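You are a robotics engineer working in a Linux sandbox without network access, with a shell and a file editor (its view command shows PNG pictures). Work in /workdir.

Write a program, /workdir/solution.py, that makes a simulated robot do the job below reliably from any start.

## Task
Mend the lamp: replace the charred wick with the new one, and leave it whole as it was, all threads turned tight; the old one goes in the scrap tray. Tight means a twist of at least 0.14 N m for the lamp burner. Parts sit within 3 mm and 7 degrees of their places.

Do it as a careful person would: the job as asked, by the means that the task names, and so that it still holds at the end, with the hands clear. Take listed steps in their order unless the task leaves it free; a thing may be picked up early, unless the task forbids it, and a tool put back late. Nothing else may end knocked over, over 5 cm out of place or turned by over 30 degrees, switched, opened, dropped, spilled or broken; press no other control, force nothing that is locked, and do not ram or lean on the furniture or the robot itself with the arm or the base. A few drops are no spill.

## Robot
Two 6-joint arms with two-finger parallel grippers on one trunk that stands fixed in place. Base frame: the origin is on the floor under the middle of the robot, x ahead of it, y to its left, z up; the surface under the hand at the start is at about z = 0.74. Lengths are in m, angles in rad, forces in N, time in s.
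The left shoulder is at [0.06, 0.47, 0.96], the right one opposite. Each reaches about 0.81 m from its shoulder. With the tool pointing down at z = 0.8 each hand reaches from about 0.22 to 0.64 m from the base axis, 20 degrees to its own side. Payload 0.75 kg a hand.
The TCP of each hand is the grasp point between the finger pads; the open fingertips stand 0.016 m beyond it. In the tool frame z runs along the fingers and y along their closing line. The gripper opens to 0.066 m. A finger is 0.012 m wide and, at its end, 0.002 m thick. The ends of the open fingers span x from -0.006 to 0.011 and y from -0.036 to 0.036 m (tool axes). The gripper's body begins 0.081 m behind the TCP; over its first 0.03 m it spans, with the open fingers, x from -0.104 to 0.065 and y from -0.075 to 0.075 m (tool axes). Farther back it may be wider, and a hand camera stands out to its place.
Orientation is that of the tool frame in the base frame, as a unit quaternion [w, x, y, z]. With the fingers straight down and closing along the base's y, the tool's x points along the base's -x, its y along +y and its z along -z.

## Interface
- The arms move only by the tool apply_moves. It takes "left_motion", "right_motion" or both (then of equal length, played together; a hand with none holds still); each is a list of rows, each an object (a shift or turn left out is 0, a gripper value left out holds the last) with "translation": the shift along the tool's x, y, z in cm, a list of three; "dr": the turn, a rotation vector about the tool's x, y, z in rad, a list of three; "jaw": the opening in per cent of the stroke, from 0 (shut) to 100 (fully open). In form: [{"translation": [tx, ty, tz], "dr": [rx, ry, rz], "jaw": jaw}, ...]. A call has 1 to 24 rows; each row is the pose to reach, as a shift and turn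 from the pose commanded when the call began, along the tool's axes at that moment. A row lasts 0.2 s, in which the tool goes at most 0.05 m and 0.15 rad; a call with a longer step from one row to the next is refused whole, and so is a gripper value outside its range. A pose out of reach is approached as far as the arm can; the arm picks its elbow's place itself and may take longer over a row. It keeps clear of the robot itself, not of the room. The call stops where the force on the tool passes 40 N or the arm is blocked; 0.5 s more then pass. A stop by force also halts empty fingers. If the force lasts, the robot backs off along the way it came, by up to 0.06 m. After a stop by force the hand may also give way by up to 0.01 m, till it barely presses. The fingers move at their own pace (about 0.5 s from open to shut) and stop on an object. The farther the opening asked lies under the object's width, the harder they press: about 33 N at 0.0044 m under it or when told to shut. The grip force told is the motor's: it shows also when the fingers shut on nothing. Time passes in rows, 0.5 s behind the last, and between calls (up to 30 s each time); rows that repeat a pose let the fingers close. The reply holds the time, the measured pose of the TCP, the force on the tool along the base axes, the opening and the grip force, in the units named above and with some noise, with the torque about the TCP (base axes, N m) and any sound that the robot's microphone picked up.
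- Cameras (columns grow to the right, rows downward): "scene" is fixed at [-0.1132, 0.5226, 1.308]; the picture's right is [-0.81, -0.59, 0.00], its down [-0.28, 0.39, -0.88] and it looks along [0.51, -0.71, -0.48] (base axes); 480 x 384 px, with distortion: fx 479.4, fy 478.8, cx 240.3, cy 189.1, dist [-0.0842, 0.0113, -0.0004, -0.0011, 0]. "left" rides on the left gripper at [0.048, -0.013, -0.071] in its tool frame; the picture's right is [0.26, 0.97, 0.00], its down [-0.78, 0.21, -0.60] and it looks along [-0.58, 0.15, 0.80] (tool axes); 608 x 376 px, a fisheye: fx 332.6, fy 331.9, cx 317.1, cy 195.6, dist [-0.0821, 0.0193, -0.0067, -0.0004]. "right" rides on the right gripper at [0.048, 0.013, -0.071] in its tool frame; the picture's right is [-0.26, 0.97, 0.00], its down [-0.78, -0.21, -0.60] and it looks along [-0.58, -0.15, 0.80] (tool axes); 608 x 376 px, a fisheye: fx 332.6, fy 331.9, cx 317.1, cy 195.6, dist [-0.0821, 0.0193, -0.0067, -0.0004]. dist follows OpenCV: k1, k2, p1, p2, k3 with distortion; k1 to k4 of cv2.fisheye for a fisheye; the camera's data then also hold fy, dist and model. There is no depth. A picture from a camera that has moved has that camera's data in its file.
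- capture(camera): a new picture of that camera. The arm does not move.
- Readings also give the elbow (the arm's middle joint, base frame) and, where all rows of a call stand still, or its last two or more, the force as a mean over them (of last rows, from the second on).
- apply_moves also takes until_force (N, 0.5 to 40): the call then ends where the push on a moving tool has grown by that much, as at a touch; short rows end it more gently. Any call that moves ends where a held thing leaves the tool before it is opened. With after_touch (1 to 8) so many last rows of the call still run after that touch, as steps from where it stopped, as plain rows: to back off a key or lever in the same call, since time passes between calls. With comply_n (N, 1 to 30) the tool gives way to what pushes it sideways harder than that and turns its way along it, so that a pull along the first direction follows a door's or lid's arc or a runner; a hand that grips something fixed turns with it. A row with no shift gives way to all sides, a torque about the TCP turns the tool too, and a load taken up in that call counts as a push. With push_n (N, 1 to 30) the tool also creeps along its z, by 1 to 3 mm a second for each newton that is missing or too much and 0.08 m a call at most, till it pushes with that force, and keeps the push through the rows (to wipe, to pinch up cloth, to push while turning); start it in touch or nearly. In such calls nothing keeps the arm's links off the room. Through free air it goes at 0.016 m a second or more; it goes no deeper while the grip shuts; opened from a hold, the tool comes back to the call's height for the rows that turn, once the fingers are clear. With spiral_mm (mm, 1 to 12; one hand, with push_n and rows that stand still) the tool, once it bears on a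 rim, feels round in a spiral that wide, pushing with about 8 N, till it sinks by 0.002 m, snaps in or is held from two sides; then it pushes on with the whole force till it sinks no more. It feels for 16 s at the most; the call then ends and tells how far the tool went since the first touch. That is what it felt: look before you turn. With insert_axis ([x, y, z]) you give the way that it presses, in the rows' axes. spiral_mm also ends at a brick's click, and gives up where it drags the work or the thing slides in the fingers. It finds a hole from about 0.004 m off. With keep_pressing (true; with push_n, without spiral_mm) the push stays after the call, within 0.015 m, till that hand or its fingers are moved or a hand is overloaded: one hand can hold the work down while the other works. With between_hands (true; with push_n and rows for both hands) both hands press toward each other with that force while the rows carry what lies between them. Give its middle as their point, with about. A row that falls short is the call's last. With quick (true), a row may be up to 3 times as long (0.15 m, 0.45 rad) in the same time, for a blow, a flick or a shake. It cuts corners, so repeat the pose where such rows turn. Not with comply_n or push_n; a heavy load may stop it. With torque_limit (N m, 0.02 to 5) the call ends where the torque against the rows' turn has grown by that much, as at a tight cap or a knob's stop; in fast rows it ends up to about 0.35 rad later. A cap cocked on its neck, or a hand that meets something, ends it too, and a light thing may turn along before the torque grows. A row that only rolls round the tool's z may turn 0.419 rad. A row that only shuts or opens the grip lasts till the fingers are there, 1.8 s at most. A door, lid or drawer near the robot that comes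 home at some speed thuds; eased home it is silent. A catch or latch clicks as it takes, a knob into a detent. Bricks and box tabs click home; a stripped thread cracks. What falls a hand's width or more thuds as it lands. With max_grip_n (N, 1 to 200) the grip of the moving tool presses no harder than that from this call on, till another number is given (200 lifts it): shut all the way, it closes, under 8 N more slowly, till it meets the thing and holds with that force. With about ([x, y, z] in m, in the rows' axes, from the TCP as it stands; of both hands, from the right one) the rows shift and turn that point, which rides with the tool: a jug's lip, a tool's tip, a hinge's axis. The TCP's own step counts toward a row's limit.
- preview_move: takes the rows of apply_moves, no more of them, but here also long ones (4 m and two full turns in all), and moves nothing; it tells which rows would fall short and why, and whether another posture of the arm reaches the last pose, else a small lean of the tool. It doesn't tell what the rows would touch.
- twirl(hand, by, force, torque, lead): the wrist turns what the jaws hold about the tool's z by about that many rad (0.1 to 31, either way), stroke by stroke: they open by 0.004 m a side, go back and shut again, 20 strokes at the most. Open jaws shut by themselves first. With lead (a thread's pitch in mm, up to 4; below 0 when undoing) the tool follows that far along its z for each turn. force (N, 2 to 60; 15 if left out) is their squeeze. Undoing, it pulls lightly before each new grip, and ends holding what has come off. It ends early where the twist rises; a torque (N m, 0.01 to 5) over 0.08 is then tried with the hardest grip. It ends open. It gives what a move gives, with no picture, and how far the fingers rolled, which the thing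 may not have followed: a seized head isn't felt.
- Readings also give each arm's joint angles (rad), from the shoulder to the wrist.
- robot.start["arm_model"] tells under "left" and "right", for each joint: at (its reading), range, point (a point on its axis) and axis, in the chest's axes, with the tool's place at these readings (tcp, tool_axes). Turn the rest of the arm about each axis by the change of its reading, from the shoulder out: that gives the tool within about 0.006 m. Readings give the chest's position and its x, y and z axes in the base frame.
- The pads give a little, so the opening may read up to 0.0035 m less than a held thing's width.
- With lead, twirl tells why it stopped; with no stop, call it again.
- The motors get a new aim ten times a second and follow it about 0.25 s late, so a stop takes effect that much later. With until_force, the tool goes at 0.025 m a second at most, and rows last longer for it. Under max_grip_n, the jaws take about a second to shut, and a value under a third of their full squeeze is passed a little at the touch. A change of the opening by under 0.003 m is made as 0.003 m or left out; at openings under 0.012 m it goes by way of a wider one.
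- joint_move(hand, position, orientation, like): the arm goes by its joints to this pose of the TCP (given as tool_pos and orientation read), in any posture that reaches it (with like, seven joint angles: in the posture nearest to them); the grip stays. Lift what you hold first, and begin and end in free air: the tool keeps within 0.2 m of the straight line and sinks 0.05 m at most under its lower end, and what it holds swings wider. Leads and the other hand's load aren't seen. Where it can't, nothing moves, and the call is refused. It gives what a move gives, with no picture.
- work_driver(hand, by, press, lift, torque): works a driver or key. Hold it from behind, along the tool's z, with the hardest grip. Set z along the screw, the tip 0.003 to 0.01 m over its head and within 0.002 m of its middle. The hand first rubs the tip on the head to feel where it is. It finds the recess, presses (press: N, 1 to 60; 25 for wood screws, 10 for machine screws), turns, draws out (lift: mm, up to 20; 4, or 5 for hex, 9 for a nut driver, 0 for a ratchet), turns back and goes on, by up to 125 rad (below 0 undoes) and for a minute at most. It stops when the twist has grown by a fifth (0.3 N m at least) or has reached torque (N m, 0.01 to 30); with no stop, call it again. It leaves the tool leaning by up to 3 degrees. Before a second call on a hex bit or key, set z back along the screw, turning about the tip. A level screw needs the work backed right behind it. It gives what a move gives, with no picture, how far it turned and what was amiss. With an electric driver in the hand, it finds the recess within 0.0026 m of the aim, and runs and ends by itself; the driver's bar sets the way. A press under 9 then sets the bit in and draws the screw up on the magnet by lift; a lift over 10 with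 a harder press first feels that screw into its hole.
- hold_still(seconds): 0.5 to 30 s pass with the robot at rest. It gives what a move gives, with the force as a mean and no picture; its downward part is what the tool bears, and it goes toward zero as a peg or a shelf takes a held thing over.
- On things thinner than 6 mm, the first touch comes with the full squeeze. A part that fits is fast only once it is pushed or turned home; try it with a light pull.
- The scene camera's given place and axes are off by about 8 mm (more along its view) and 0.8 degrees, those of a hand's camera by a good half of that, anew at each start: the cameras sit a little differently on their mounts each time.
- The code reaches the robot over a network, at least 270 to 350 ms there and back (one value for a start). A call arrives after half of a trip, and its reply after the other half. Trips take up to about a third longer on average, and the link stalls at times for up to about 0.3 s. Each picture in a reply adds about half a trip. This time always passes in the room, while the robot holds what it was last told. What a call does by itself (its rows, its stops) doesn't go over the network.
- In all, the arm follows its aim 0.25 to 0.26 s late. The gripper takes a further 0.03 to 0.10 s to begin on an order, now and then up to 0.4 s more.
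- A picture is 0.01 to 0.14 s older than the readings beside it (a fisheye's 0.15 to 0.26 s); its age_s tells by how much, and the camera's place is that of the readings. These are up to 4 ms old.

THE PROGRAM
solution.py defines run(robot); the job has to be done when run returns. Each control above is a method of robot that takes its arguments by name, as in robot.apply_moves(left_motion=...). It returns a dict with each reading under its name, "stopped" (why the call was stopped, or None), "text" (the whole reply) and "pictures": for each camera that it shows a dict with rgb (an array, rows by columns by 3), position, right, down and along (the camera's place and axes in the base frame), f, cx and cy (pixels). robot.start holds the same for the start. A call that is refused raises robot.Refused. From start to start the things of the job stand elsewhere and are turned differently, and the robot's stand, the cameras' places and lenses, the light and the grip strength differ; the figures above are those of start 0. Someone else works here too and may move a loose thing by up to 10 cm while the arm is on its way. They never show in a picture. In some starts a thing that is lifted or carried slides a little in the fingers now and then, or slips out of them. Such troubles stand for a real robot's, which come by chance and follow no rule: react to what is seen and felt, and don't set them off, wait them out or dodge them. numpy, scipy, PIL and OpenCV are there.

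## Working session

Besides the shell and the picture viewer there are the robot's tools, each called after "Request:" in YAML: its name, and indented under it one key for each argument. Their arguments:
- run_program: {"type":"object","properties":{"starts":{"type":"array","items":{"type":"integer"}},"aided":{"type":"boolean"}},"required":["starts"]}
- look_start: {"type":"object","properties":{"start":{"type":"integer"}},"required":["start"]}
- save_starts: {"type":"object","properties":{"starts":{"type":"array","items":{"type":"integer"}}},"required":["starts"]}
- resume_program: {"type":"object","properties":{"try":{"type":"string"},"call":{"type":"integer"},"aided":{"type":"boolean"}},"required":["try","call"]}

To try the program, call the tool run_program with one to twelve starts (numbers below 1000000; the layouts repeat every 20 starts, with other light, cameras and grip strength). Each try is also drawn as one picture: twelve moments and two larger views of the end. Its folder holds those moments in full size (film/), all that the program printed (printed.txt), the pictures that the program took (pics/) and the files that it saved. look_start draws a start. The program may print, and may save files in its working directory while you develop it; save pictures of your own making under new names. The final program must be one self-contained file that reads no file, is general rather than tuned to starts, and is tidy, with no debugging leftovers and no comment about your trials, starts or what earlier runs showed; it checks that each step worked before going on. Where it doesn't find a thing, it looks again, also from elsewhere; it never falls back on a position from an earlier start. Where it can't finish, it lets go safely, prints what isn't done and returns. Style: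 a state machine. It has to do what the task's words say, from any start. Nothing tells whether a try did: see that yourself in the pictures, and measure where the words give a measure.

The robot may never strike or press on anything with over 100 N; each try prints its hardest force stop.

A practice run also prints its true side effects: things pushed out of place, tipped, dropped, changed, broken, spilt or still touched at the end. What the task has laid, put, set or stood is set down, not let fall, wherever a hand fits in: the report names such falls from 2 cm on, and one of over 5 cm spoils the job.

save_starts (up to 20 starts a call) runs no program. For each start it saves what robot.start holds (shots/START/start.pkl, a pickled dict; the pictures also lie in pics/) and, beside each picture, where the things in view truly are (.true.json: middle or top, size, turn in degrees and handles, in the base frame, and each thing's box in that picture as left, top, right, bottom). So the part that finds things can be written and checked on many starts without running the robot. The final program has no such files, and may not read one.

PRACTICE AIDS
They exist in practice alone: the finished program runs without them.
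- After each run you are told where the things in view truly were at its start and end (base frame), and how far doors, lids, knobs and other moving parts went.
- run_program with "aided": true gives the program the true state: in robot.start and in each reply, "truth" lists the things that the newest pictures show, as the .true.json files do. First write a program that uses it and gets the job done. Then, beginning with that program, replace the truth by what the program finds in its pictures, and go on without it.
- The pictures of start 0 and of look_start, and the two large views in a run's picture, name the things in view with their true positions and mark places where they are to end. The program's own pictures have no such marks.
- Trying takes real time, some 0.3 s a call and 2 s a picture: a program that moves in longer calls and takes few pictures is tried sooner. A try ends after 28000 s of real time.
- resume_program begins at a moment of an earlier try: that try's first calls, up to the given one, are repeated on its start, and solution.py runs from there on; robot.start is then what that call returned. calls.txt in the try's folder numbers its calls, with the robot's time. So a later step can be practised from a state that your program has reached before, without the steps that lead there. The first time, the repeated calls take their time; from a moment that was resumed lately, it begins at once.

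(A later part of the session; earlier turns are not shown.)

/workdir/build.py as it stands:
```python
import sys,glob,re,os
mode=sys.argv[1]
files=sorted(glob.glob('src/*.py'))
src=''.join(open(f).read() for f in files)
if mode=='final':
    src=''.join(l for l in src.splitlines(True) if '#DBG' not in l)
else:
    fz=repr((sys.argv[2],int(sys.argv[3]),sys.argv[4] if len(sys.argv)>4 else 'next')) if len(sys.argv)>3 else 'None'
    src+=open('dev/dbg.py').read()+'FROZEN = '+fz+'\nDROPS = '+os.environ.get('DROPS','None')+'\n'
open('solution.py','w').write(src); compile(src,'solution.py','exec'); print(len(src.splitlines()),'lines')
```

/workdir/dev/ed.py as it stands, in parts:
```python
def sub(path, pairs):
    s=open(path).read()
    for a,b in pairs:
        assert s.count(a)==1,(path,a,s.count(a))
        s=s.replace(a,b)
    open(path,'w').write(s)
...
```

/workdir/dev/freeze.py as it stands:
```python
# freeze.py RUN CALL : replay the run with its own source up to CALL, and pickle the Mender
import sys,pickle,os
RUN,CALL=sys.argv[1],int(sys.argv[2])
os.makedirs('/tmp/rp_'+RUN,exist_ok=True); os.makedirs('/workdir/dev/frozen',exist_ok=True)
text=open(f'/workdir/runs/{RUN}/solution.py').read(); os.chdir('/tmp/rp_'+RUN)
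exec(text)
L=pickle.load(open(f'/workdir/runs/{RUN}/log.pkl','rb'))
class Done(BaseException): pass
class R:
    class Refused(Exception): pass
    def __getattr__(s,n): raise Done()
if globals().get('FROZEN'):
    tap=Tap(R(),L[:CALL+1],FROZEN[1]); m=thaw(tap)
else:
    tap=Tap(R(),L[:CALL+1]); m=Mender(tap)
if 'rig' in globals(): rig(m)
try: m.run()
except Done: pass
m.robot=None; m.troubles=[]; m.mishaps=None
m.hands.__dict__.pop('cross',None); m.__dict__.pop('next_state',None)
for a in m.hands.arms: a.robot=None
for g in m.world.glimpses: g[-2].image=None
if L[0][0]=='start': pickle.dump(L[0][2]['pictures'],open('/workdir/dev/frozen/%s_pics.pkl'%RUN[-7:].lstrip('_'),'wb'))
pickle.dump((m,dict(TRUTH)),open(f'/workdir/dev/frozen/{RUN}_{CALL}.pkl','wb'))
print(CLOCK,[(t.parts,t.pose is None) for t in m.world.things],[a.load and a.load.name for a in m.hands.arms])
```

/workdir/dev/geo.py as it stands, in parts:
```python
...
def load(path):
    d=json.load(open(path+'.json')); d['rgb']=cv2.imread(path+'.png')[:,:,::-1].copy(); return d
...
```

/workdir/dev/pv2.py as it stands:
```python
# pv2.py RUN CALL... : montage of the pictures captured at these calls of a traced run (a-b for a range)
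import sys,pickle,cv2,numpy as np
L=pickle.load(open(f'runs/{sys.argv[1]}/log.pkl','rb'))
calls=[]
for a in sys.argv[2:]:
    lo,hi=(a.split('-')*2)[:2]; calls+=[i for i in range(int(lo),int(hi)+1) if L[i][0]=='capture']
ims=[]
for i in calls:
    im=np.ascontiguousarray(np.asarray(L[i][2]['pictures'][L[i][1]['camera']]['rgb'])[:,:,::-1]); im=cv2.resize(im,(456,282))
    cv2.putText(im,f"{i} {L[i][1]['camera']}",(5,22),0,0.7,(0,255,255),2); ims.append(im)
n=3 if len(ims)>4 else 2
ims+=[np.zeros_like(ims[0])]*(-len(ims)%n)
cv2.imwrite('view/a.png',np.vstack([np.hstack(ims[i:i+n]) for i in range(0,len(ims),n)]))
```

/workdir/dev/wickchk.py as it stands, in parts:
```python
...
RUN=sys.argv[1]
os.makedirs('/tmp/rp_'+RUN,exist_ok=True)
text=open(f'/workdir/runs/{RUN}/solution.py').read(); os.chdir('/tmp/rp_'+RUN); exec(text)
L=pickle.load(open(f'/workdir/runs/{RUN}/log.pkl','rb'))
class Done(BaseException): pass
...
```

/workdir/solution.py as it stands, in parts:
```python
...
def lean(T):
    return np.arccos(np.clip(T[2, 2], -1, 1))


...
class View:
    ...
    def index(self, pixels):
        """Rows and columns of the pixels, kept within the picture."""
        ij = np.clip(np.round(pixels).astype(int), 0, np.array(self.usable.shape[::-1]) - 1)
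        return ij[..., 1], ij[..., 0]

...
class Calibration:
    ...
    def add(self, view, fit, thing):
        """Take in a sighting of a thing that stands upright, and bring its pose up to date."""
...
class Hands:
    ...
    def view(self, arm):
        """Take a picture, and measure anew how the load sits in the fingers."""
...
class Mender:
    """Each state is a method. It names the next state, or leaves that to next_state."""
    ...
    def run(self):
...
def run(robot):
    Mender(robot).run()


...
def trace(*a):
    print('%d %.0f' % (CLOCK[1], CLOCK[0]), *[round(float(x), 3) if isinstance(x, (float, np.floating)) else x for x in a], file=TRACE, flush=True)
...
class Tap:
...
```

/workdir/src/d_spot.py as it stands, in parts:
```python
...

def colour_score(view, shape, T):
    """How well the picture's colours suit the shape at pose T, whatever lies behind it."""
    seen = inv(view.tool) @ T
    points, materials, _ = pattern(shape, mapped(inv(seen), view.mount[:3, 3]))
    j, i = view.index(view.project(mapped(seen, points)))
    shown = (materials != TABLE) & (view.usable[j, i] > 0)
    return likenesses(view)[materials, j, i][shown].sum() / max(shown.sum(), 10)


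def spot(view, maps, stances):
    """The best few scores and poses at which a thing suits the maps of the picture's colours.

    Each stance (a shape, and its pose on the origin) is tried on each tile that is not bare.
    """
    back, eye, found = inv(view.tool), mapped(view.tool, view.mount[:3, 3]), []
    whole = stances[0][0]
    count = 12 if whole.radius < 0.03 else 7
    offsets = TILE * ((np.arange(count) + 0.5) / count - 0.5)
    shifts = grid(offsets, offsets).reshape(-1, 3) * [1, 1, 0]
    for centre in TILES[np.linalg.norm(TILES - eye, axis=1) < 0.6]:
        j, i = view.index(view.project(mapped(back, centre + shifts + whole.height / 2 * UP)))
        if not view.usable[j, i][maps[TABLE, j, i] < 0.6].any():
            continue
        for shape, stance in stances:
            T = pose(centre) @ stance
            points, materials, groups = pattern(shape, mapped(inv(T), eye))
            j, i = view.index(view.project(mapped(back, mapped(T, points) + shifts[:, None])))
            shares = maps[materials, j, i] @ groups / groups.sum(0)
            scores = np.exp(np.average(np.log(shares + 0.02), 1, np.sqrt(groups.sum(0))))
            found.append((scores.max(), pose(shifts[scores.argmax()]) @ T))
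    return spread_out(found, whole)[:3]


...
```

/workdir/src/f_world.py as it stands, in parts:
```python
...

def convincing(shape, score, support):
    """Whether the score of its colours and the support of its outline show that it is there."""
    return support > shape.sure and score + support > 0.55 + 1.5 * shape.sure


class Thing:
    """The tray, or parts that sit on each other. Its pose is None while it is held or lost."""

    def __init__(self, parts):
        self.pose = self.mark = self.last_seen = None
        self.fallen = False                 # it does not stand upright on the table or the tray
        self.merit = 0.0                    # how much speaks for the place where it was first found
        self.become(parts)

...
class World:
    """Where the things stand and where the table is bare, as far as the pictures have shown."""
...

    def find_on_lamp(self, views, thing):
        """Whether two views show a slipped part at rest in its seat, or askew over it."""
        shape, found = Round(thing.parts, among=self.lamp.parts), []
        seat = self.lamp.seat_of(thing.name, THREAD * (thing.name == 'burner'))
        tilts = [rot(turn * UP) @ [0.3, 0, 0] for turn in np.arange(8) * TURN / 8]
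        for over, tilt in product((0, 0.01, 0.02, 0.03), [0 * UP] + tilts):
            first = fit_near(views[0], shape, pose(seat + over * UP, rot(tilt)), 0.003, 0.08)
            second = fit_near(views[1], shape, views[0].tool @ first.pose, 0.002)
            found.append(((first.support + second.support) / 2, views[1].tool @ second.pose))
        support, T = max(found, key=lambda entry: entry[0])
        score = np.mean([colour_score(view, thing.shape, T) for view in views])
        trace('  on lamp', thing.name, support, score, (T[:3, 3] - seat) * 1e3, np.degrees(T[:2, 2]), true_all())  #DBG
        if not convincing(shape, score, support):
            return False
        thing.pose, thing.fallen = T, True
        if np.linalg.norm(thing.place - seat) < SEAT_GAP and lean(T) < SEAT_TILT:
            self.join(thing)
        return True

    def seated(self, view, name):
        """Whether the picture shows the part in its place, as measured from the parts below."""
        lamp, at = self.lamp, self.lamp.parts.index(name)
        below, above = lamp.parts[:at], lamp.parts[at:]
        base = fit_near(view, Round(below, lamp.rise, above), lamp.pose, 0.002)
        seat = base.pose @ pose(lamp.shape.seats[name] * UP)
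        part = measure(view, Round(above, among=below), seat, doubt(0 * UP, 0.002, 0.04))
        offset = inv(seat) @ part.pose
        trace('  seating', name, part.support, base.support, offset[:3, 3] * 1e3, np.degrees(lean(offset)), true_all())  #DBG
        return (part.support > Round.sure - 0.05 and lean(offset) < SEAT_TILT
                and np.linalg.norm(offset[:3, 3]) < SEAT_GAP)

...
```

```bash
cd /workdir && python3 dev/freeze.py 048_start152 30 && cp dev/frozen/048_start152_30.pkl dev/frozen/047_start152_31.pkl && python3 build.py dev 047_start152 31 recover
```

```text
[64.2, 30, 0] [(['foot', 'old wick', 'burner'], False), (['new wick'], False), (['tray'], False), (['chimney', 'shade'], True)] ['chimney', None]
2074 lines
```

Request:
resume_program:
  try: "047_start152"
  call: 31
  aided: true

```text
start 152: the program ran to its end; ended at 1023 s after 322 calls; force stops 0; side effects: none; picture: runs/049_start152/film.png
truly, at the start (base frame, m): new wick middle [0.302, -0.077, 0.756], turned 27.0 degrees; lamp chimney middle [0.41, 0.12, 0.872], turned -90.0 degrees; lamp shade middle [0.41, 0.12, 0.88], turned -90.0 degrees; lamp burner middle [0.41, 0.12, 0.81], turned -90.0 degrees; lamp scrap top [0.472, -0.077, 0.744], turned -58.0 degrees; scrap tray middle [0.472, -0.077, 0.751], turned -58.0 degrees; paraffin lamp foot middle [0.41, 0.12, 0.786], turned -90.0 degrees; leaflet middle [0.664, -0.11, 0.873], turned -93.0 degrees; mould side middle [0.44, -0.368, 0.773], turned 180.0 degrees; mould side middle [0.44, -0.412, 0.773], turned 180.0 degrees
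truly, at the end (base frame, m): new wick middle [0.302, -0.077, 0.756], turned 27.0 degrees; lamp chimney middle [0.594, 0.235, 0.768], turned -52.0 degrees; lamp shade middle [0.653, 0.281, 0.769], turned -43.0 degrees; lamp burner middle [0.41, 0.12, 0.81], turned -90.0 degrees; charred wick middle [0.41, 0.121, 0.818], turned -84.0 degrees; lamp scrap top [0.472, -0.077, 0.744], turned -58.0 degrees; mould side middle [0.44, -0.412, 0.773], turned 180.0 degrees; mould side middle [0.44, -0.368, 0.773], turned 180.0 degrees; long divider middle [0.44, -0.459, 0.77], turned 0.0 degrees; clamping frame middle [0.352, -0.63, 0.757], turned -90.0 degrees; paraffin lamp foot middle [0.41, 0.12, 0.786], turned -90.0 degrees; mould base middle [0.52, -0.63, 0.748], turned -90.0 degrees; scrap tray middle [0.472, -0.077, 0.751], turned -58.0 degrees
stand_up: stopped in row 8 (left hand): the held thing left the tool; the commanded pose is now the measured one
search: the chimney is nowhere to be seen
Not done: the old wick is not seen in the tray; the new wick is not in; chimney and shade are not on.
```

```bash
cd /workdir && cut -c1-330 runs/049_start152/trace.txt | sed -n 1,45p; python3 dev/pv2.py 049_start152 32-75
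```

```text
31 70 STATE recover
34 75 STATE search
41 85   seen l foot 0.238 moved [-0.53 -0.68] res [ 0.12 -0.   -0.71] [ 0.04 -0.07] err [-2.41 -5.19] mark 3
41 85   on lamp chimney 0.393 0.827 [ 6.31  8.   16.13] [ 9.25 11.14] foot [410. 120. 740.] y-90.0 t0 | old [0. 0. 0.] t0 | bur [0. 0. 0.] t0 y-90.0 | chi [16. 20.  7.] t15 | sha [18. 22. -6.] t15
41 85 STATE stand_up
45 95   seen l chimney 0.339 moved [ 0.48 -0.07] res [0. 0. 0.] [ 9.07 11.12] err [-1.64 -5.03] mark None
46 97 pick chimney left pitch, yaw [ 0.   -1.53] of [-0.75  1.61]
49 105   settle [1.05 0.15 0.61]
50 105   seen l chimney 0.562 moved [-0.93  0.17] res [0. 0. 0.] [ 9.11 11.18] err [-2.53 -4.79] mark None
50 105   hover miss [ 1.91 -0.13  0.07] [ 0.01 -0.09 -0.19]
53 111 closed chimney 0.034 [ 2.46 -0.57  0.1 ] [ 3.2  -0.7  -0.18] lift 0.7 foot [410. 120. 740.] y-90.0 t0 | old [0. 1. 0.] t0 | bur [0. 0. 0.] t0 y-90.0 | chi [17. 18.  7.] t15 | sha [19. 21. -6.] t15
54 113 lifted chimney foot [410. 120. 740.] y-90.0 t0 | old [0. 1. 0.] t0 | bur [0. 0. 0.] t0 y-90.0 | chi [17. 19. 36.] t15 | sha [19. 21. 23.] t15
55 113   in hand chimney 0.42 1 [-29.19  -1.68 112.72] [14.62  0.83] moved [-0.53  1.71  0.38] w 0.034
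55 113 put down chimney [0.53 0.22 0.74] yaw -0.8 clear 0.012 first (array([0.53, 0.22, 0.74]), np.float64(-0.8)) 0.012
56 117   stopped: stopped in row 8 (left hand): the held thing left the tool; the commanded pose is now the measured one
56 117 TROUBLE stopped in row 8 (left hand): the held thing left the tool; the commanded pose is now the measured one foot [410. 120. 740.] y-90.0 t0 | old [0. 1. 0.] t0 | bur [0. 0. 0.] t0 y-90.0 foot [410. 120. 740.] t0 | old wick [410. 121. 802.] t0 | new wick [302. -77. 740.] t0 | burner [410. 120. 794.] t0 | chimney [585. 2
56 117 STATE recover
59 121 STATE search
63 129   hint chimney 0.666 [582.14 217.86] [598. 221.]
63 129   hint chimney 0.601 [603.57 225.  ] [598. 221.]
63 129   hint chimney 0.585 [603.57 246.43] [598. 221.]
66 138   hint chimney 0.545 [567.86 232.14] [594. 235.]
66 138   hint chimney 0.511 [560.71 210.71] [594. 235.]
66 138   hint chimney 0.491 [546.43 232.14] [594. 235.]
69 148   hint chimney 0.772 [632.14 275.  ] [594. 235.]
75 164   hint chimney 0.712 [617.86 260.71] [594. 235.]
82 187   hint chimney 0.683 [596.43 260.71] [594. 235.]
93 225   hint chimney 0.664 [596.43 225.  ] [594. 235.]
93 225   hint chimney 0.621 [575.   217.86] [594. 235.]
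93 225   hint chimney 0.572 [625.   253.57] [594. 235.]
96 233   hint chimney 0.771 [646.43 267.86] [594. 235.]
96 233   hint chimney 0.667 [610.71 246.43] [594. 235.]
96 233   hint chimney 0.662 [625.   260.71] [594. 235.]
99 240   hint chimney 0.48 [589.29 246.43] [594. 235.]
99 240   hint chimney 0.471 [610.71 239.29] [594. 235.]
99 240   hint chimney 0.469 [617.86 260.71] [594. 235.]
102 249   hint chimney 0.757 [603.57 260.71] [594. 235.]
102 249   hint chimney 0.708 [589.29 246.43] [594. 235.]
108 268   hint chimney 0.653 [625.   267.86] [594. 235.]
113 285   hint chimney 0.604 [603.57 196.43] [594. 235.]
113 285   hint chimney 0.538 [ 546.43 -267.86] [594. 235.]
113 285   hint chimney 0.523 [ 567.86 -260.71] [594. 235.]
116 294   hint chimney 0.529 [ 553.57 -282.14] [594. 235.]
116 294   hint chimney 0.522 [ 575.   -296.43] [594. 235.]
116 294   hint chimney 0.511 [ 596.43 -303.57] [594. 235.]
```

View /workdir/view/a.png

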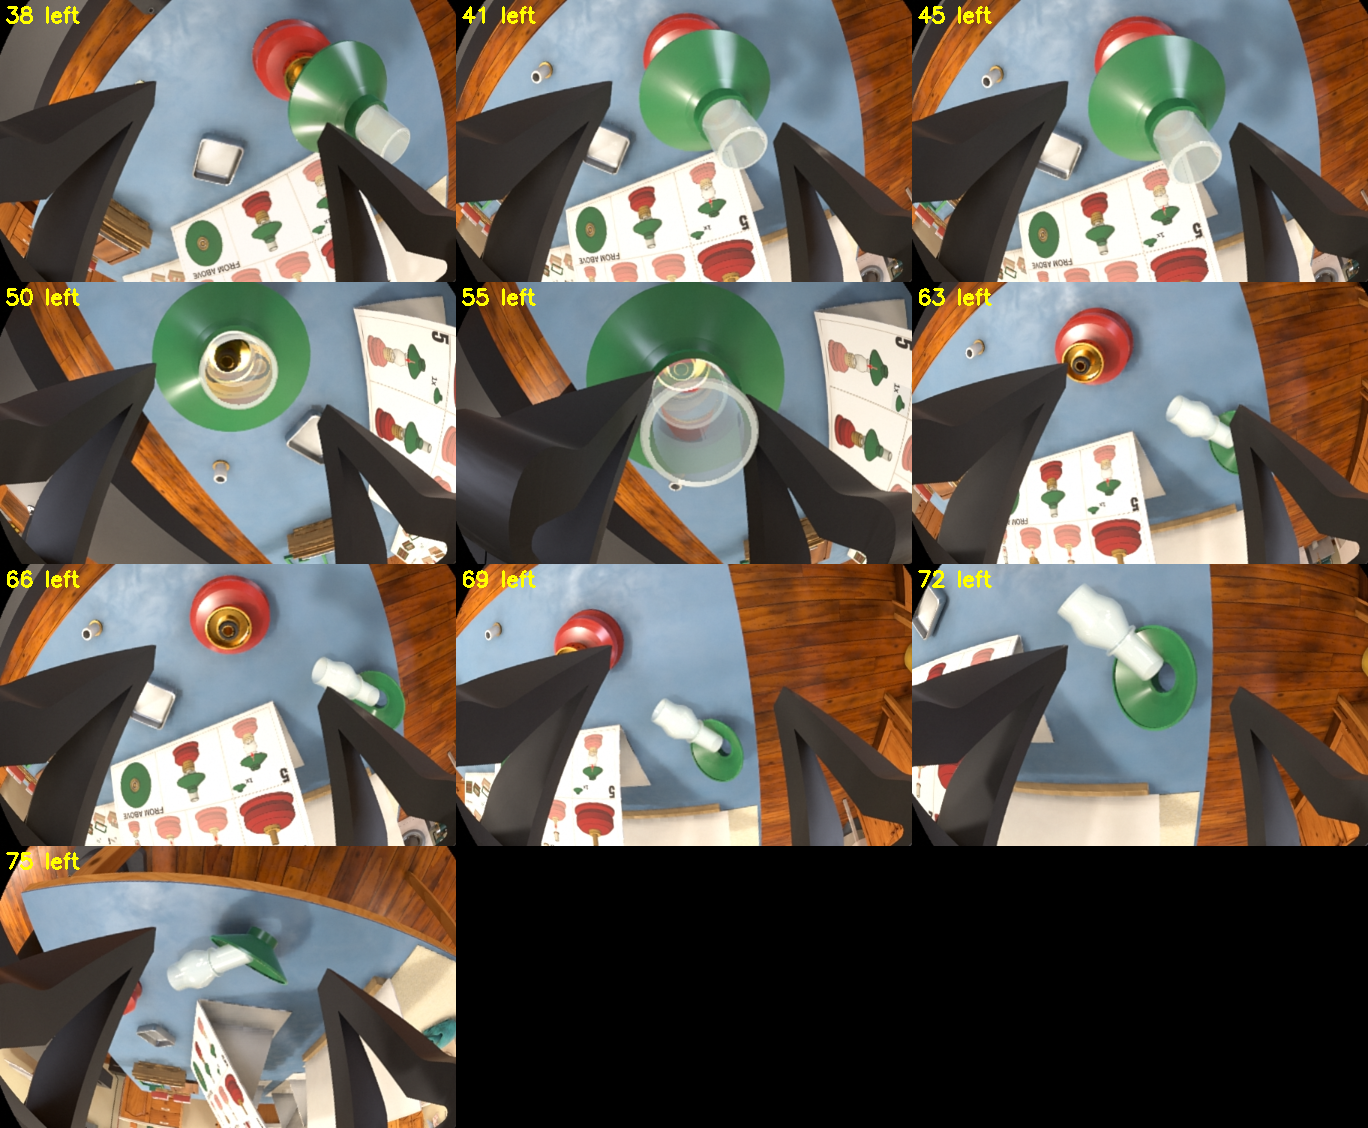

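```bash
cd /workdir && python3 - <<'EOF'
import pickle,numpy as np
L=pickle.load(open('runs/049_start152/log.pkl','rb'))
for i in (53,54,56):
    n,kw,r=L[i]
    rows=kw.get('left_motion',[])
    print(i,n,len(rows),{k:v for k,v in kw.items() if 'motion' not in k}, r['left_force'], r['left_gripper_width'], r.get('left_finger_force'), r['left_tool_pos'])
    if i==56:
        for row in rows: print(np.round(row['translation'],1),np.round(row['dr'],2))
        print(r['text'][:900])
EOF
```

```text
53 apply_moves 1 {'max_grip_n': 20} [2.2, -2.8, 0.7] 0.0339 19.5 [0.4383, 0.1467, 0.9393]
54 apply_moves 6 {} [-0.7, 0.7, -6.6] 0.0336 19.0 [0.4383, 0.1473, 0.9686]
56 apply_moves 18 {} [3.6, -3.7, 1.1] 0.0 14.4 [0.4867, 0.1823, 0.9389]
[0. 0. 0.] [0. 0. 0.]
[1.  0.2 1.5] [ 0.03  0.02 -0.08]
[1.9 0.4 1.8] [ 0.03  0.04 -0.16]
[2.8 0.5 2.1] [ 0.04  0.06 -0.23]
[3.7 0.7 2.3] [ 0.05  0.08 -0.31]
[4.6 1.  3.3] [ 0.05  0.1  -0.38]
[5.5 1.  3.5] [ 0.07  0.12 -0.45]
[5.7 0.7 5.8] [ 0.09  0.13 -0.48]
[6.  0.7 7.5] [ 0.09  0.14 -0.52]
[6.5 1.2 7.4] [ 0.08  0.15 -0.56]
[6.9 1.3 8. ] [ 0.09  0.16 -0.59]
[7.3 1.4 8.7] [ 0.09  0.17 -0.63]
[7.8 1.4 9.4] [ 0.1   0.18 -0.66]
[8.7 1.6 9.5] [ 0.11  0.2  -0.74]
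[9.6 1.8 9.6] [ 0.12  0.22 -0.81]
[10.5  1.9  9.7] [ 0.13  0.25 -0.89]
[11.4  2.1  9.8] [ 0.14  0.27 -0.96]
[11.4  2.1  9.8] [ 0.14  0.27 -0.96]
time_s: 116.9
left_tool_pos: [0.4867, 0.1823, 0.9389]
left_orientation: [-0.053, 0.778, 0.621, 0.084]
left_force: [3.6, -3.7, 1.1]
left_torque: [0.08, 0.05, -0.02]
left_gripper_width: 0.0
left_finger_force: 14.4
left_joint angles: [0.667, 0.644, 0.0, 1.026, -0.188, 1.538, -1.117]
left_elbow: [0.2391, 0.329, 1.164]
right_tool_pos: [0.3573, -0.3925, 1.0437]
right_orientation: [0.003, -0.101, 0.994, 0.035]
right_force: [0.2, -0.3, 0.2]
right_torque: [0.02, -0.04, 0.08]
right_gripper_width: 0.0661
right_finger_force: 0.1
right_joint angles: [0.209, -0.178, 0.0, 1.826, 0.07, 1.482, 0.0]
right_elbow: [0.065, -0.4691, 1.266]
left joints allow a turn about the tool's z of: [1.92, -4.189]
chest position: [0.0, 0.0, 0.9599]
chest axes: [[1.0, 0.0, 0.0], [0.0, 1.0, 0.0], [0.0, 0.0, 1.0]]
stopped in row 8 (left hand): the held thing left the tool; the commanded pose is now the measured one
```

Request:
resume_program:
  try: "047_start152"
  call: 31
  aided: true

```text
start 152: the program ran to its end; ended at 810 s after 444 calls; force stops 0; side effects: none; picture: runs/050_start152/film.png
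truly, at the start (base frame, m): new wick middle [0.302, -0.077, 0.756], turned 27.0 degrees; lamp chimney middle [0.41, 0.12, 0.872], turned -90.0 degrees; lamp shade middle [0.41, 0.12, 0.88], turned -90.0 degrees; lamp burner middle [0.41, 0.12, 0.81], turned -90.0 degrees; lamp scrap top [0.472, -0.077, 0.744], turned -58.0 degrees; scrap tray middle [0.472, -0.077, 0.751], turned -58.0 degrees; paraffin lamp foot middle [0.41, 0.12, 0.786], turned -90.0 degrees; leaflet middle [0.664, -0.11, 0.873], turned -93.0 degrees; mould side middle [0.44, -0.368, 0.773], turned 180.0 degrees; mould side middle [0.44, -0.412, 0.773], turned 180.0 degrees
truly, at the end (base frame, m): lamp chimney middle [0.41, 0.122, 0.872], turned -44.0 degrees; lamp shade middle [0.41, 0.123, 0.88], turned -41.0 degrees; lamp burner middle [0.41, 0.122, 0.81], turned -124.0 degrees; charred wick middle [0.472, -0.075, 0.76], turned -112.0 degrees; lamp scrap top [0.472, -0.077, 0.744], turned -58.0 degrees; mould side middle [0.44, -0.412, 0.773], turned 180.0 degrees; mould side middle [0.44, -0.368, 0.773], turned 180.0 degrees; long divider middle [0.44, -0.459, 0.77], turned 0.0 degrees; clamping frame middle [0.352, -0.63, 0.757], turned -90.0 degrees; paraffin lamp foot middle [0.41, 0.122, 0.786], turned -88.0 degrees; mould base middle [0.52, -0.63, 0.748], turned -90.0 degrees
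The lamp is mended.
```

```bash
cd /workdir && cat > dev/onlamp_neg.py <<'EOF'
# onlamp_neg.py RUN : what find_on_lamp gives for parts that are not on the lamp
import sys,pickle,os,re
RUN=sys.argv[1]
os.makedirs('/tmp/rp_'+RUN,exist_ok=True)
text=open(f'/workdir/runs/{RUN}/solution.py').read(); os.chdir('/tmp/rp_'+RUN)
exec(text)
new=open('/workdir/src/f_world.py').read(); sp=open('/workdir/src/d_spot.py').read()
exec(sp[sp.index('def colour_score'):sp.index('def spot(')]); exec(new[new.index('def convincing'):new.index('class Thing')])
import textwrap,copy
body=textwrap.dedent(new[new.index('    def find_on_lamp'):new.index('    def seated')])
body=body[:body.index("    trace('  on lamp'")]+"    return support, score, (T[:3,3]-seat)*1e3, np.degrees(lean(T))\n"
exec(body)
L=pickle.load(open(f'/workdir/runs/{RUN}/log.pkl','rb'))
class Done(BaseException): pass
class R:
    class Refused(Exception): pass
    def __getattr__(s,n): raise Done()
m=Mender(Tap(R(),L)); see0=World.see; last={}; done=set()
def see(self,view,thing,shift):
    r=see0(self,view,thing,shift)
    if thing is self.lamp and r:
        key=tuple(thing.parts)
        if key in last and key not in done and last[key].arm is view.arm:
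            done.add(key)
            for parts in {('foot','old wick','burner'):[['chimney','shade']],('foot','old wick'):[['burner']],('foot',):[['old wick'],['new wick']],('foot','new wick'):[['burner']]}.get(key,[]):
                s,c,off,t=find_on_lamp(self,[last[key],view],Thing(parts))
                print(RUN[-3:],key[-1],'|',parts[0],'%.2f %.2f sum %.2f'%(s,c,s+c),off.round(0),round(t),'FALSE' if convincing(Round,c,s) else '',flush=True)
        last[key]=view
    return r
World.see=see
try: m.run()
except Done: pass
EOF
nproc; ls -d runs/046_* | xargs -n1 basename | OMP_NUM_THREADS=1 xargs -P 6 -n1 python3 dev/onlamp_neg.py 2>&1 | grep "|" | sort -k2,5 | cut -c1-90
```

```text
2
142 burner | chimney 0.05 0.02 sum 0.07 [ 2. -4. -5.] 12 
139 burner | chimney 0.06 0.04 sum 0.09 [-1.  2. -1.] 13 
143 burner | chimney 0.06 0.04 sum 0.10 [-6.  2. 29.] 15 
144 burner | chimney 0.06 0.04 sum 0.10 [ 2.  1. 17.] 17 
146 burner | chimney 0.06 0.03 sum 0.09 [14. -6. 18.] 5 
147 burner | chimney 0.06 0.01 sum 0.07 [ 8. 13. 32.] 26 
145 burner | chimney 0.07 0.01 sum 0.08 [12.  8.  9.] 13 
140 burner | chimney 0.08 0.21 sum 0.29 [ 7. 12. 31.] 22 
141 burner | chimney 0.08 0.00 sum 0.08 [-3. -9. 27.] 12 
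149 burner | chimney 0.08 0.09 sum 0.17 [-9. -6. 34.] 23 
148 burner | chimney 0.09 0.07 sum 0.15 [ 2.  0. 10.] 24 
138 burner | chimney 0.12 0.06 sum 0.19 [ 0.  2. 11.] 18 
138 foot | new wick 0.22 0.55 sum 0.77 [-2.  4. -1.] 18 
139 foot | new wick 0.14 0.48 sum 0.62 [-4. -1. -1.] 16 
140 foot | new wick 0.17 0.27 sum 0.44 [-2. -6.  4.] 11 
141 foot | new wick 0.16 0.30 sum 0.46 [-5. -6.  4.] 16 
142 foot | new wick 0.18 0.37 sum 0.55 [-0.  3. -1.] 18 
143 foot | new wick 0.18 0.40 sum 0.58 [-2.  4. -1.] 18 
144 foot | new wick 0.12 0.23 sum 0.35 [-6.  7. -4.] 20 
145 foot | new wick 0.20 0.42 sum 0.62 [-4.  4.  7.] 17 
146 foot | new wick 0.17 0.30 sum 0.47 [-2.  1. -3.] 19 
147 foot | new wick 0.18 0.39 sum 0.57 [-5.  4.  7.] 15 
148 foot | new wick 0.20 0.42 sum 0.63 [-2.  4. -1.] 18 
149 foot | new wick 0.19 0.44 sum 0.63 [-2.  4. -1.] 18 
138 foot | old wick 0.23 0.71 sum 0.94 [-2.  4. -1.] 18 FALSE
139 foot | old wick 0.14 0.63 sum 0.77 [-4. -1. -1.] 16 
140 foot | old wick 0.17 0.44 sum 0.61 [-2. -7.  5.] 16 
141 foot | old wick 0.17 0.52 sum 0.69 [ 0. -5. -0.] 16 
142 foot | old wick 0.16 0.58 sum 0.74 [-0.  3. -1.] 18 
143 foot | old wick 0.18 0.53 sum 0.71 [-2.  4. -1.] 19 
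144 foot | old wick 0.14 0.33 sum 0.47 [-1.  5. -1.] 18 
145 foot | old wick 0.20 0.61 sum 0.82 [-4.  4.  7.] 17 
146 foot | old wick 0.16 0.53 sum 0.69 [-2.  4. -1.] 18 
147 foot | old wick 0.17 0.57 sum 0.74 [-5.  4.  8.] 12 
148 foot | old wick 0.20 0.64 sum 0.84 [-2.  4. -1.] 18 
149 foot | old wick 0.19 0.64 sum 0.83 [-2.  4. -1.] 18 
138 new wick | burner 0.09 0.57 sum 0.67 [-6. -9.  7.] 15 
139 new wick | burner 0.12 0.57 sum 0.69 [-4. -7. -3.] 22 
140 new wick | burner 0.15 0.74 sum 0.88 [-8. -6.  5.] 15 
141 new wick | burner 0.16 0.70 sum 0.86 [-11.  -5.   6.] 35 
142 new wick | burner 0.09 0.57 sum 0.66 [-5. -3. -2.] 22 
143 new wick | burner 0.09 0.60 sum 0.69 [-9. -3. -4.] 23 
144 new wick | burner 0.09 0.57 sum 0.66 [-10.  -1.  -3.] 30 
145 new wick | burner 0.09 0.44 sum 0.53 [-8.  2. -4.] 14 
146 new wick | burner 0.09 0.56 sum 0.65 [-6. -5. -4.] 20 
147 new wick | burner 0.10 0.57 sum 0.67 [-9. -5. -4.] 21 
148 new wick | burner 0.09 0.41 sum 0.50 [-7.  5. -3.] 30 
149 new wick | burner 0.10 0.58 sum 0.68 [-8. -8.  6.] 17 
138 old wick | burner 0.24 0.62 sum 0.85 [ 6. -0.  2.] 0 FALSE
139 old wick | burner 0.09 0.47 sum 0.57 [-9.  8. -6.] 28 
140 old wick | burner 0.12 0.37 sum 0.49 [10.  3. 37.] 27 
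141 old wick | burner 0.10 0.57 sum 0.67 [  2. -10.  -1.] 29 
142 old wick | burner 0.09 0.47 sum 0.56 [-6. 11. -5.] 23 
143 old wick | burner 0.10 0.48 sum 0.58 [-6. 11. -6.] 18 
144 old wick | burner 0.10 0.48 sum 0.58 [ 3. 14. -3.] 26 
145 old wick | burner 0.11 0.50 sum 0.61 [-7.  1. -2.] 33 
146 old wick | burner 0.10 0.47 sum 0.57 [-10.   0.  -6.] 28 
147 old wick | burner 0.11 0.51 sum 0.63 [-4.  6. -1.] 32 
148 old wick | burner 0.09 0.46 sum 0.55 [-11.   0.  -7.] 26 
149 old wick | burner 0.11 0.52 sum 0.63 [-9.  9. -3.] 33 
```

```bash
cd /workdir && sed -e 's/for parts in {.*/for parts in [list(key[-2:] if key[-1]=="shade" else key[-1:])] if len(key)>1 else []:/' -e 's/s,c,off,t=find_on_lamp(self,\(.*\))$/w=copy.copy(self); w.lamp=copy.copy(self.lamp); w.lamp.become(list(key[:-len(parts)])); s,c,off,t=find_on_lamp(w,\1)/' dev/onlamp_neg.py > dev/onlamp_pos.py; ls -d runs/046_* | xargs -n1 basename | OMP_NUM_THREADS=1 xargs -P 2 -n1 python3 dev/onlamp_pos.py 2>&1 | grep "|\|Error" | sort -k2,5 | cut -c1-70 | awk '{printf "%s;  ", $0; if (NR%2==0) print ""}'
```

```text
143 burner | burner 0.35 0.93 sum 1.28 [-0. -0. -0.] 0 FALSE;  144 burner | burner 0.35 0.93 sum 1.28 [-0.  0.  0.] 0 FALSE;  
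138 burner | burner 0.36 0.93 sum 1.29 [-0.  0.  0.] 0 FALSE;  144 burner | burner 0.36 0.94 sum 1.31 [-0. -0. -4.] 0 FALSE;  
148 burner | burner 0.36 0.92 sum 1.28 [-0. -0. -4.] 0 FALSE;  148 burner | burner 0.36 0.93 sum 1.28 [-0. -0.  0.] 0 FALSE;  
139 burner | burner 0.37 0.94 sum 1.32 [-0. -0.  0.] 0 FALSE;  143 burner | burner 0.37 0.93 sum 1.30 [-0. -0. -4.] 0 FALSE;  
147 burner | burner 0.37 0.92 sum 1.30 [-0. -0.  0.] 0 FALSE;  140 burner | burner 0.38 0.94 sum 1.32 [-0. -0.  0.] 0 FALSE;  
139 burner | burner 0.39 0.93 sum 1.32 [-0. -0. -4.] 0 FALSE;  140 burner | burner 0.39 0.93 sum 1.33 [ 0. -0. -4.] 0 FALSE;  
141 burner | burner 0.39 0.93 sum 1.33 [-0. -0. -0.] 0 FALSE;  142 burner | burner 0.39 0.93 sum 1.32 [-0. -0.  0.] 0 FALSE;  
142 burner | burner 0.39 0.93 sum 1.32 [-0. -0. -4.] 0 FALSE;  146 burner | burner 0.39 0.93 sum 1.32 [-0.  0. -4.] 0 FALSE;  
146 burner | burner 0.39 0.94 sum 1.34 [ 0. -0. -0.] 0 FALSE;  149 burner | burner 0.39 0.94 sum 1.33 [-0.  0. -0.] 0 FALSE;  
138 burner | burner 0.40 0.94 sum 1.34 [-0. -0. -4.] 0 FALSE;  145 burner | burner 0.40 0.91 sum 1.31 [-0.  0. -4.] 0 FALSE;  
145 burner | burner 0.40 0.93 sum 1.33 [ 0. -0.  0.] 0 FALSE;  147 burner | burner 0.40 0.92 sum 1.32 [-0. -0. -4.] 0 FALSE;  
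149 burner | burner 0.40 0.93 sum 1.33 [-0.  0. -4.] 0 FALSE;  141 burner | burner 0.41 0.93 sum 1.35 [-0.  0. -4.] 0 FALSE;  
138 new wick | new wick 0.47 0.79 sum 1.26 [ 0. -0.  0.] 0 FALSE;  139 new wick | new wick 0.48 0.79 sum 1.27 [0. 0. 0.] 0 FALSE;  
140 new wick | new wick 0.51 0.79 sum 1.29 [0. 0. 0.] 0 FALSE;  141 new wick | new wick 0.53 0.77 sum 1.30 [0. 0. 0.] 0 FALSE;  
142 new wick | new wick 0.49 0.77 sum 1.26 [0. 0. 0.] 0 FALSE;  143 new wick | new wick 0.41 0.72 sum 1.13 [ 1. -0.  1.] 0 FALSE;  
144 new wick | new wick 0.38 0.81 sum 1.18 [-0. -0.  0.] 0 FALSE;  145 new wick | new wick 0.46 0.77 sum 1.23 [-0.  0.  0.] 0 FALSE;  
146 new wick | new wick 0.46 0.77 sum 1.23 [1. 0. 0.] 0 FALSE;  147 new wick | new wick 0.45 0.79 sum 1.23 [ 0.  0. -0.] 0 FALSE;  
148 new wick | new wick 0.42 0.76 sum 1.19 [-0.  0.  0.] 0 FALSE;  149 new wick | new wick 0.50 0.73 sum 1.23 [-0.  1.  1.] 0 FALSE;  
138 old wick | old wick 0.29 0.74 sum 1.03 [-0. -0. -1.] 1 FALSE;  139 old wick | old wick 0.44 0.90 sum 1.33 [-1.  0.  0.] 0 FALSE;  
140 old wick | old wick 0.38 0.82 sum 1.20 [ 0. -0. -0.] 0 FALSE;  141 old wick | old wick 0.35 0.94 sum 1.29 [-0.  0. -0.] 1 FALSE;  
142 old wick | old wick 0.41 0.85 sum 1.26 [-0.  0.  0.] 0 FALSE;  143 old wick | old wick 0.39 0.83 sum 1.22 [-0.  1. -0.] 1 FALSE;  
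144 old wick | old wick 0.37 0.86 sum 1.23 [-0.  0. -0.] 1 FALSE;  145 old wick | old wick 0.43 0.91 sum 1.34 [-0.  0.  0.] 0 FALSE;  
146 old wick | old wick 0.39 0.88 sum 1.26 [-0.  1. -0.] 0 FALSE;  147 old wick | old wick 0.41 0.85 sum 1.27 [-0.  0. -0.] 0 FALSE;  
148 old wick | old wick 0.41 0.88 sum 1.30 [ 0. -0. -0.] 0 FALSE;  149 old wick | old wick 0.44 0.87 sum 1.30 [-1.  0.  0.] 0 FALSE;  
143 shade | chimney 0.41 0.85 sum 1.26 [-0.  0. -0.] 0 FALSE;  144 shade | chimney 0.42 0.88 sum 1.30 [ 0. -0. -0.] 0 FALSE;  
138 shade | chimney 0.44 0.87 sum 1.31 [ 0.  0. -0.] 0 FALSE;  140 shade | chimney 0.44 0.85 sum 1.29 [ 0. -0.  0.] 0 FALSE;  
145 shade | chimney 0.44 0.82 sum 1.26 [0. 0. 0.] 0 FALSE;  148 shade | chimney 0.45 0.86 sum 1.30 [ 0. -0.  0.] 0 FALSE;  
139 shade | chimney 0.46 0.87 sum 1.34 [ 0. -0.  0.] 0 FALSE;  149 shade | chimney 0.46 0.89 sum 1.35 [ 0. -0. -0.] 0 FALSE;  
142 shade | chimney 0.47 0.87 sum 1.34 [ 0. -0. -0.] 0 FALSE;  147 shade | chimney 0.47 0.87 sum 1.33 [ 0. -0.  0.] 0 FALSE;  
141 shade | chimney 0.48 0.82 sum 1.31 [ 0. -0. -0.] 0 FALSE;  146 shade | chimney 0.48 0.89 sum 1.37 [ 0. -0. -0.] 0 FALSE;  
```

```bash
cd /workdir && cat > /tmp/e6.py <<'EOF'
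exec(open('/workdir/dev/ed.py').read())
sub('src/f_world.py', [('''        if not convincing(shape, score, support):
            return False
''','''        if support < shape.sure or score + support < 1:     # bare brass looks a bit like any part
            return False
''')])
EOF
python3 /tmp/e6.py; python3 build.py final; python3 dev/lint.py; cp solution.py dev/final_v10.py; rm -rf dev/src_v10; cp -r src dev/src_v10
DROPS="[[('chimney',1,f,0,0)] for f in (0.15,0.22,0.3,0.38,0.45,0.55,0.65)]+[[('chimney',2,f,0,0)] for f in (0.3,0.6)]+[[('chimney',3,f,0,0)] for f in (0.5,0.8)]" python3 build.py dev
```

```text
1938 lines
unused local outline {'eye'}
undefined set()
long []
2074 lines
```

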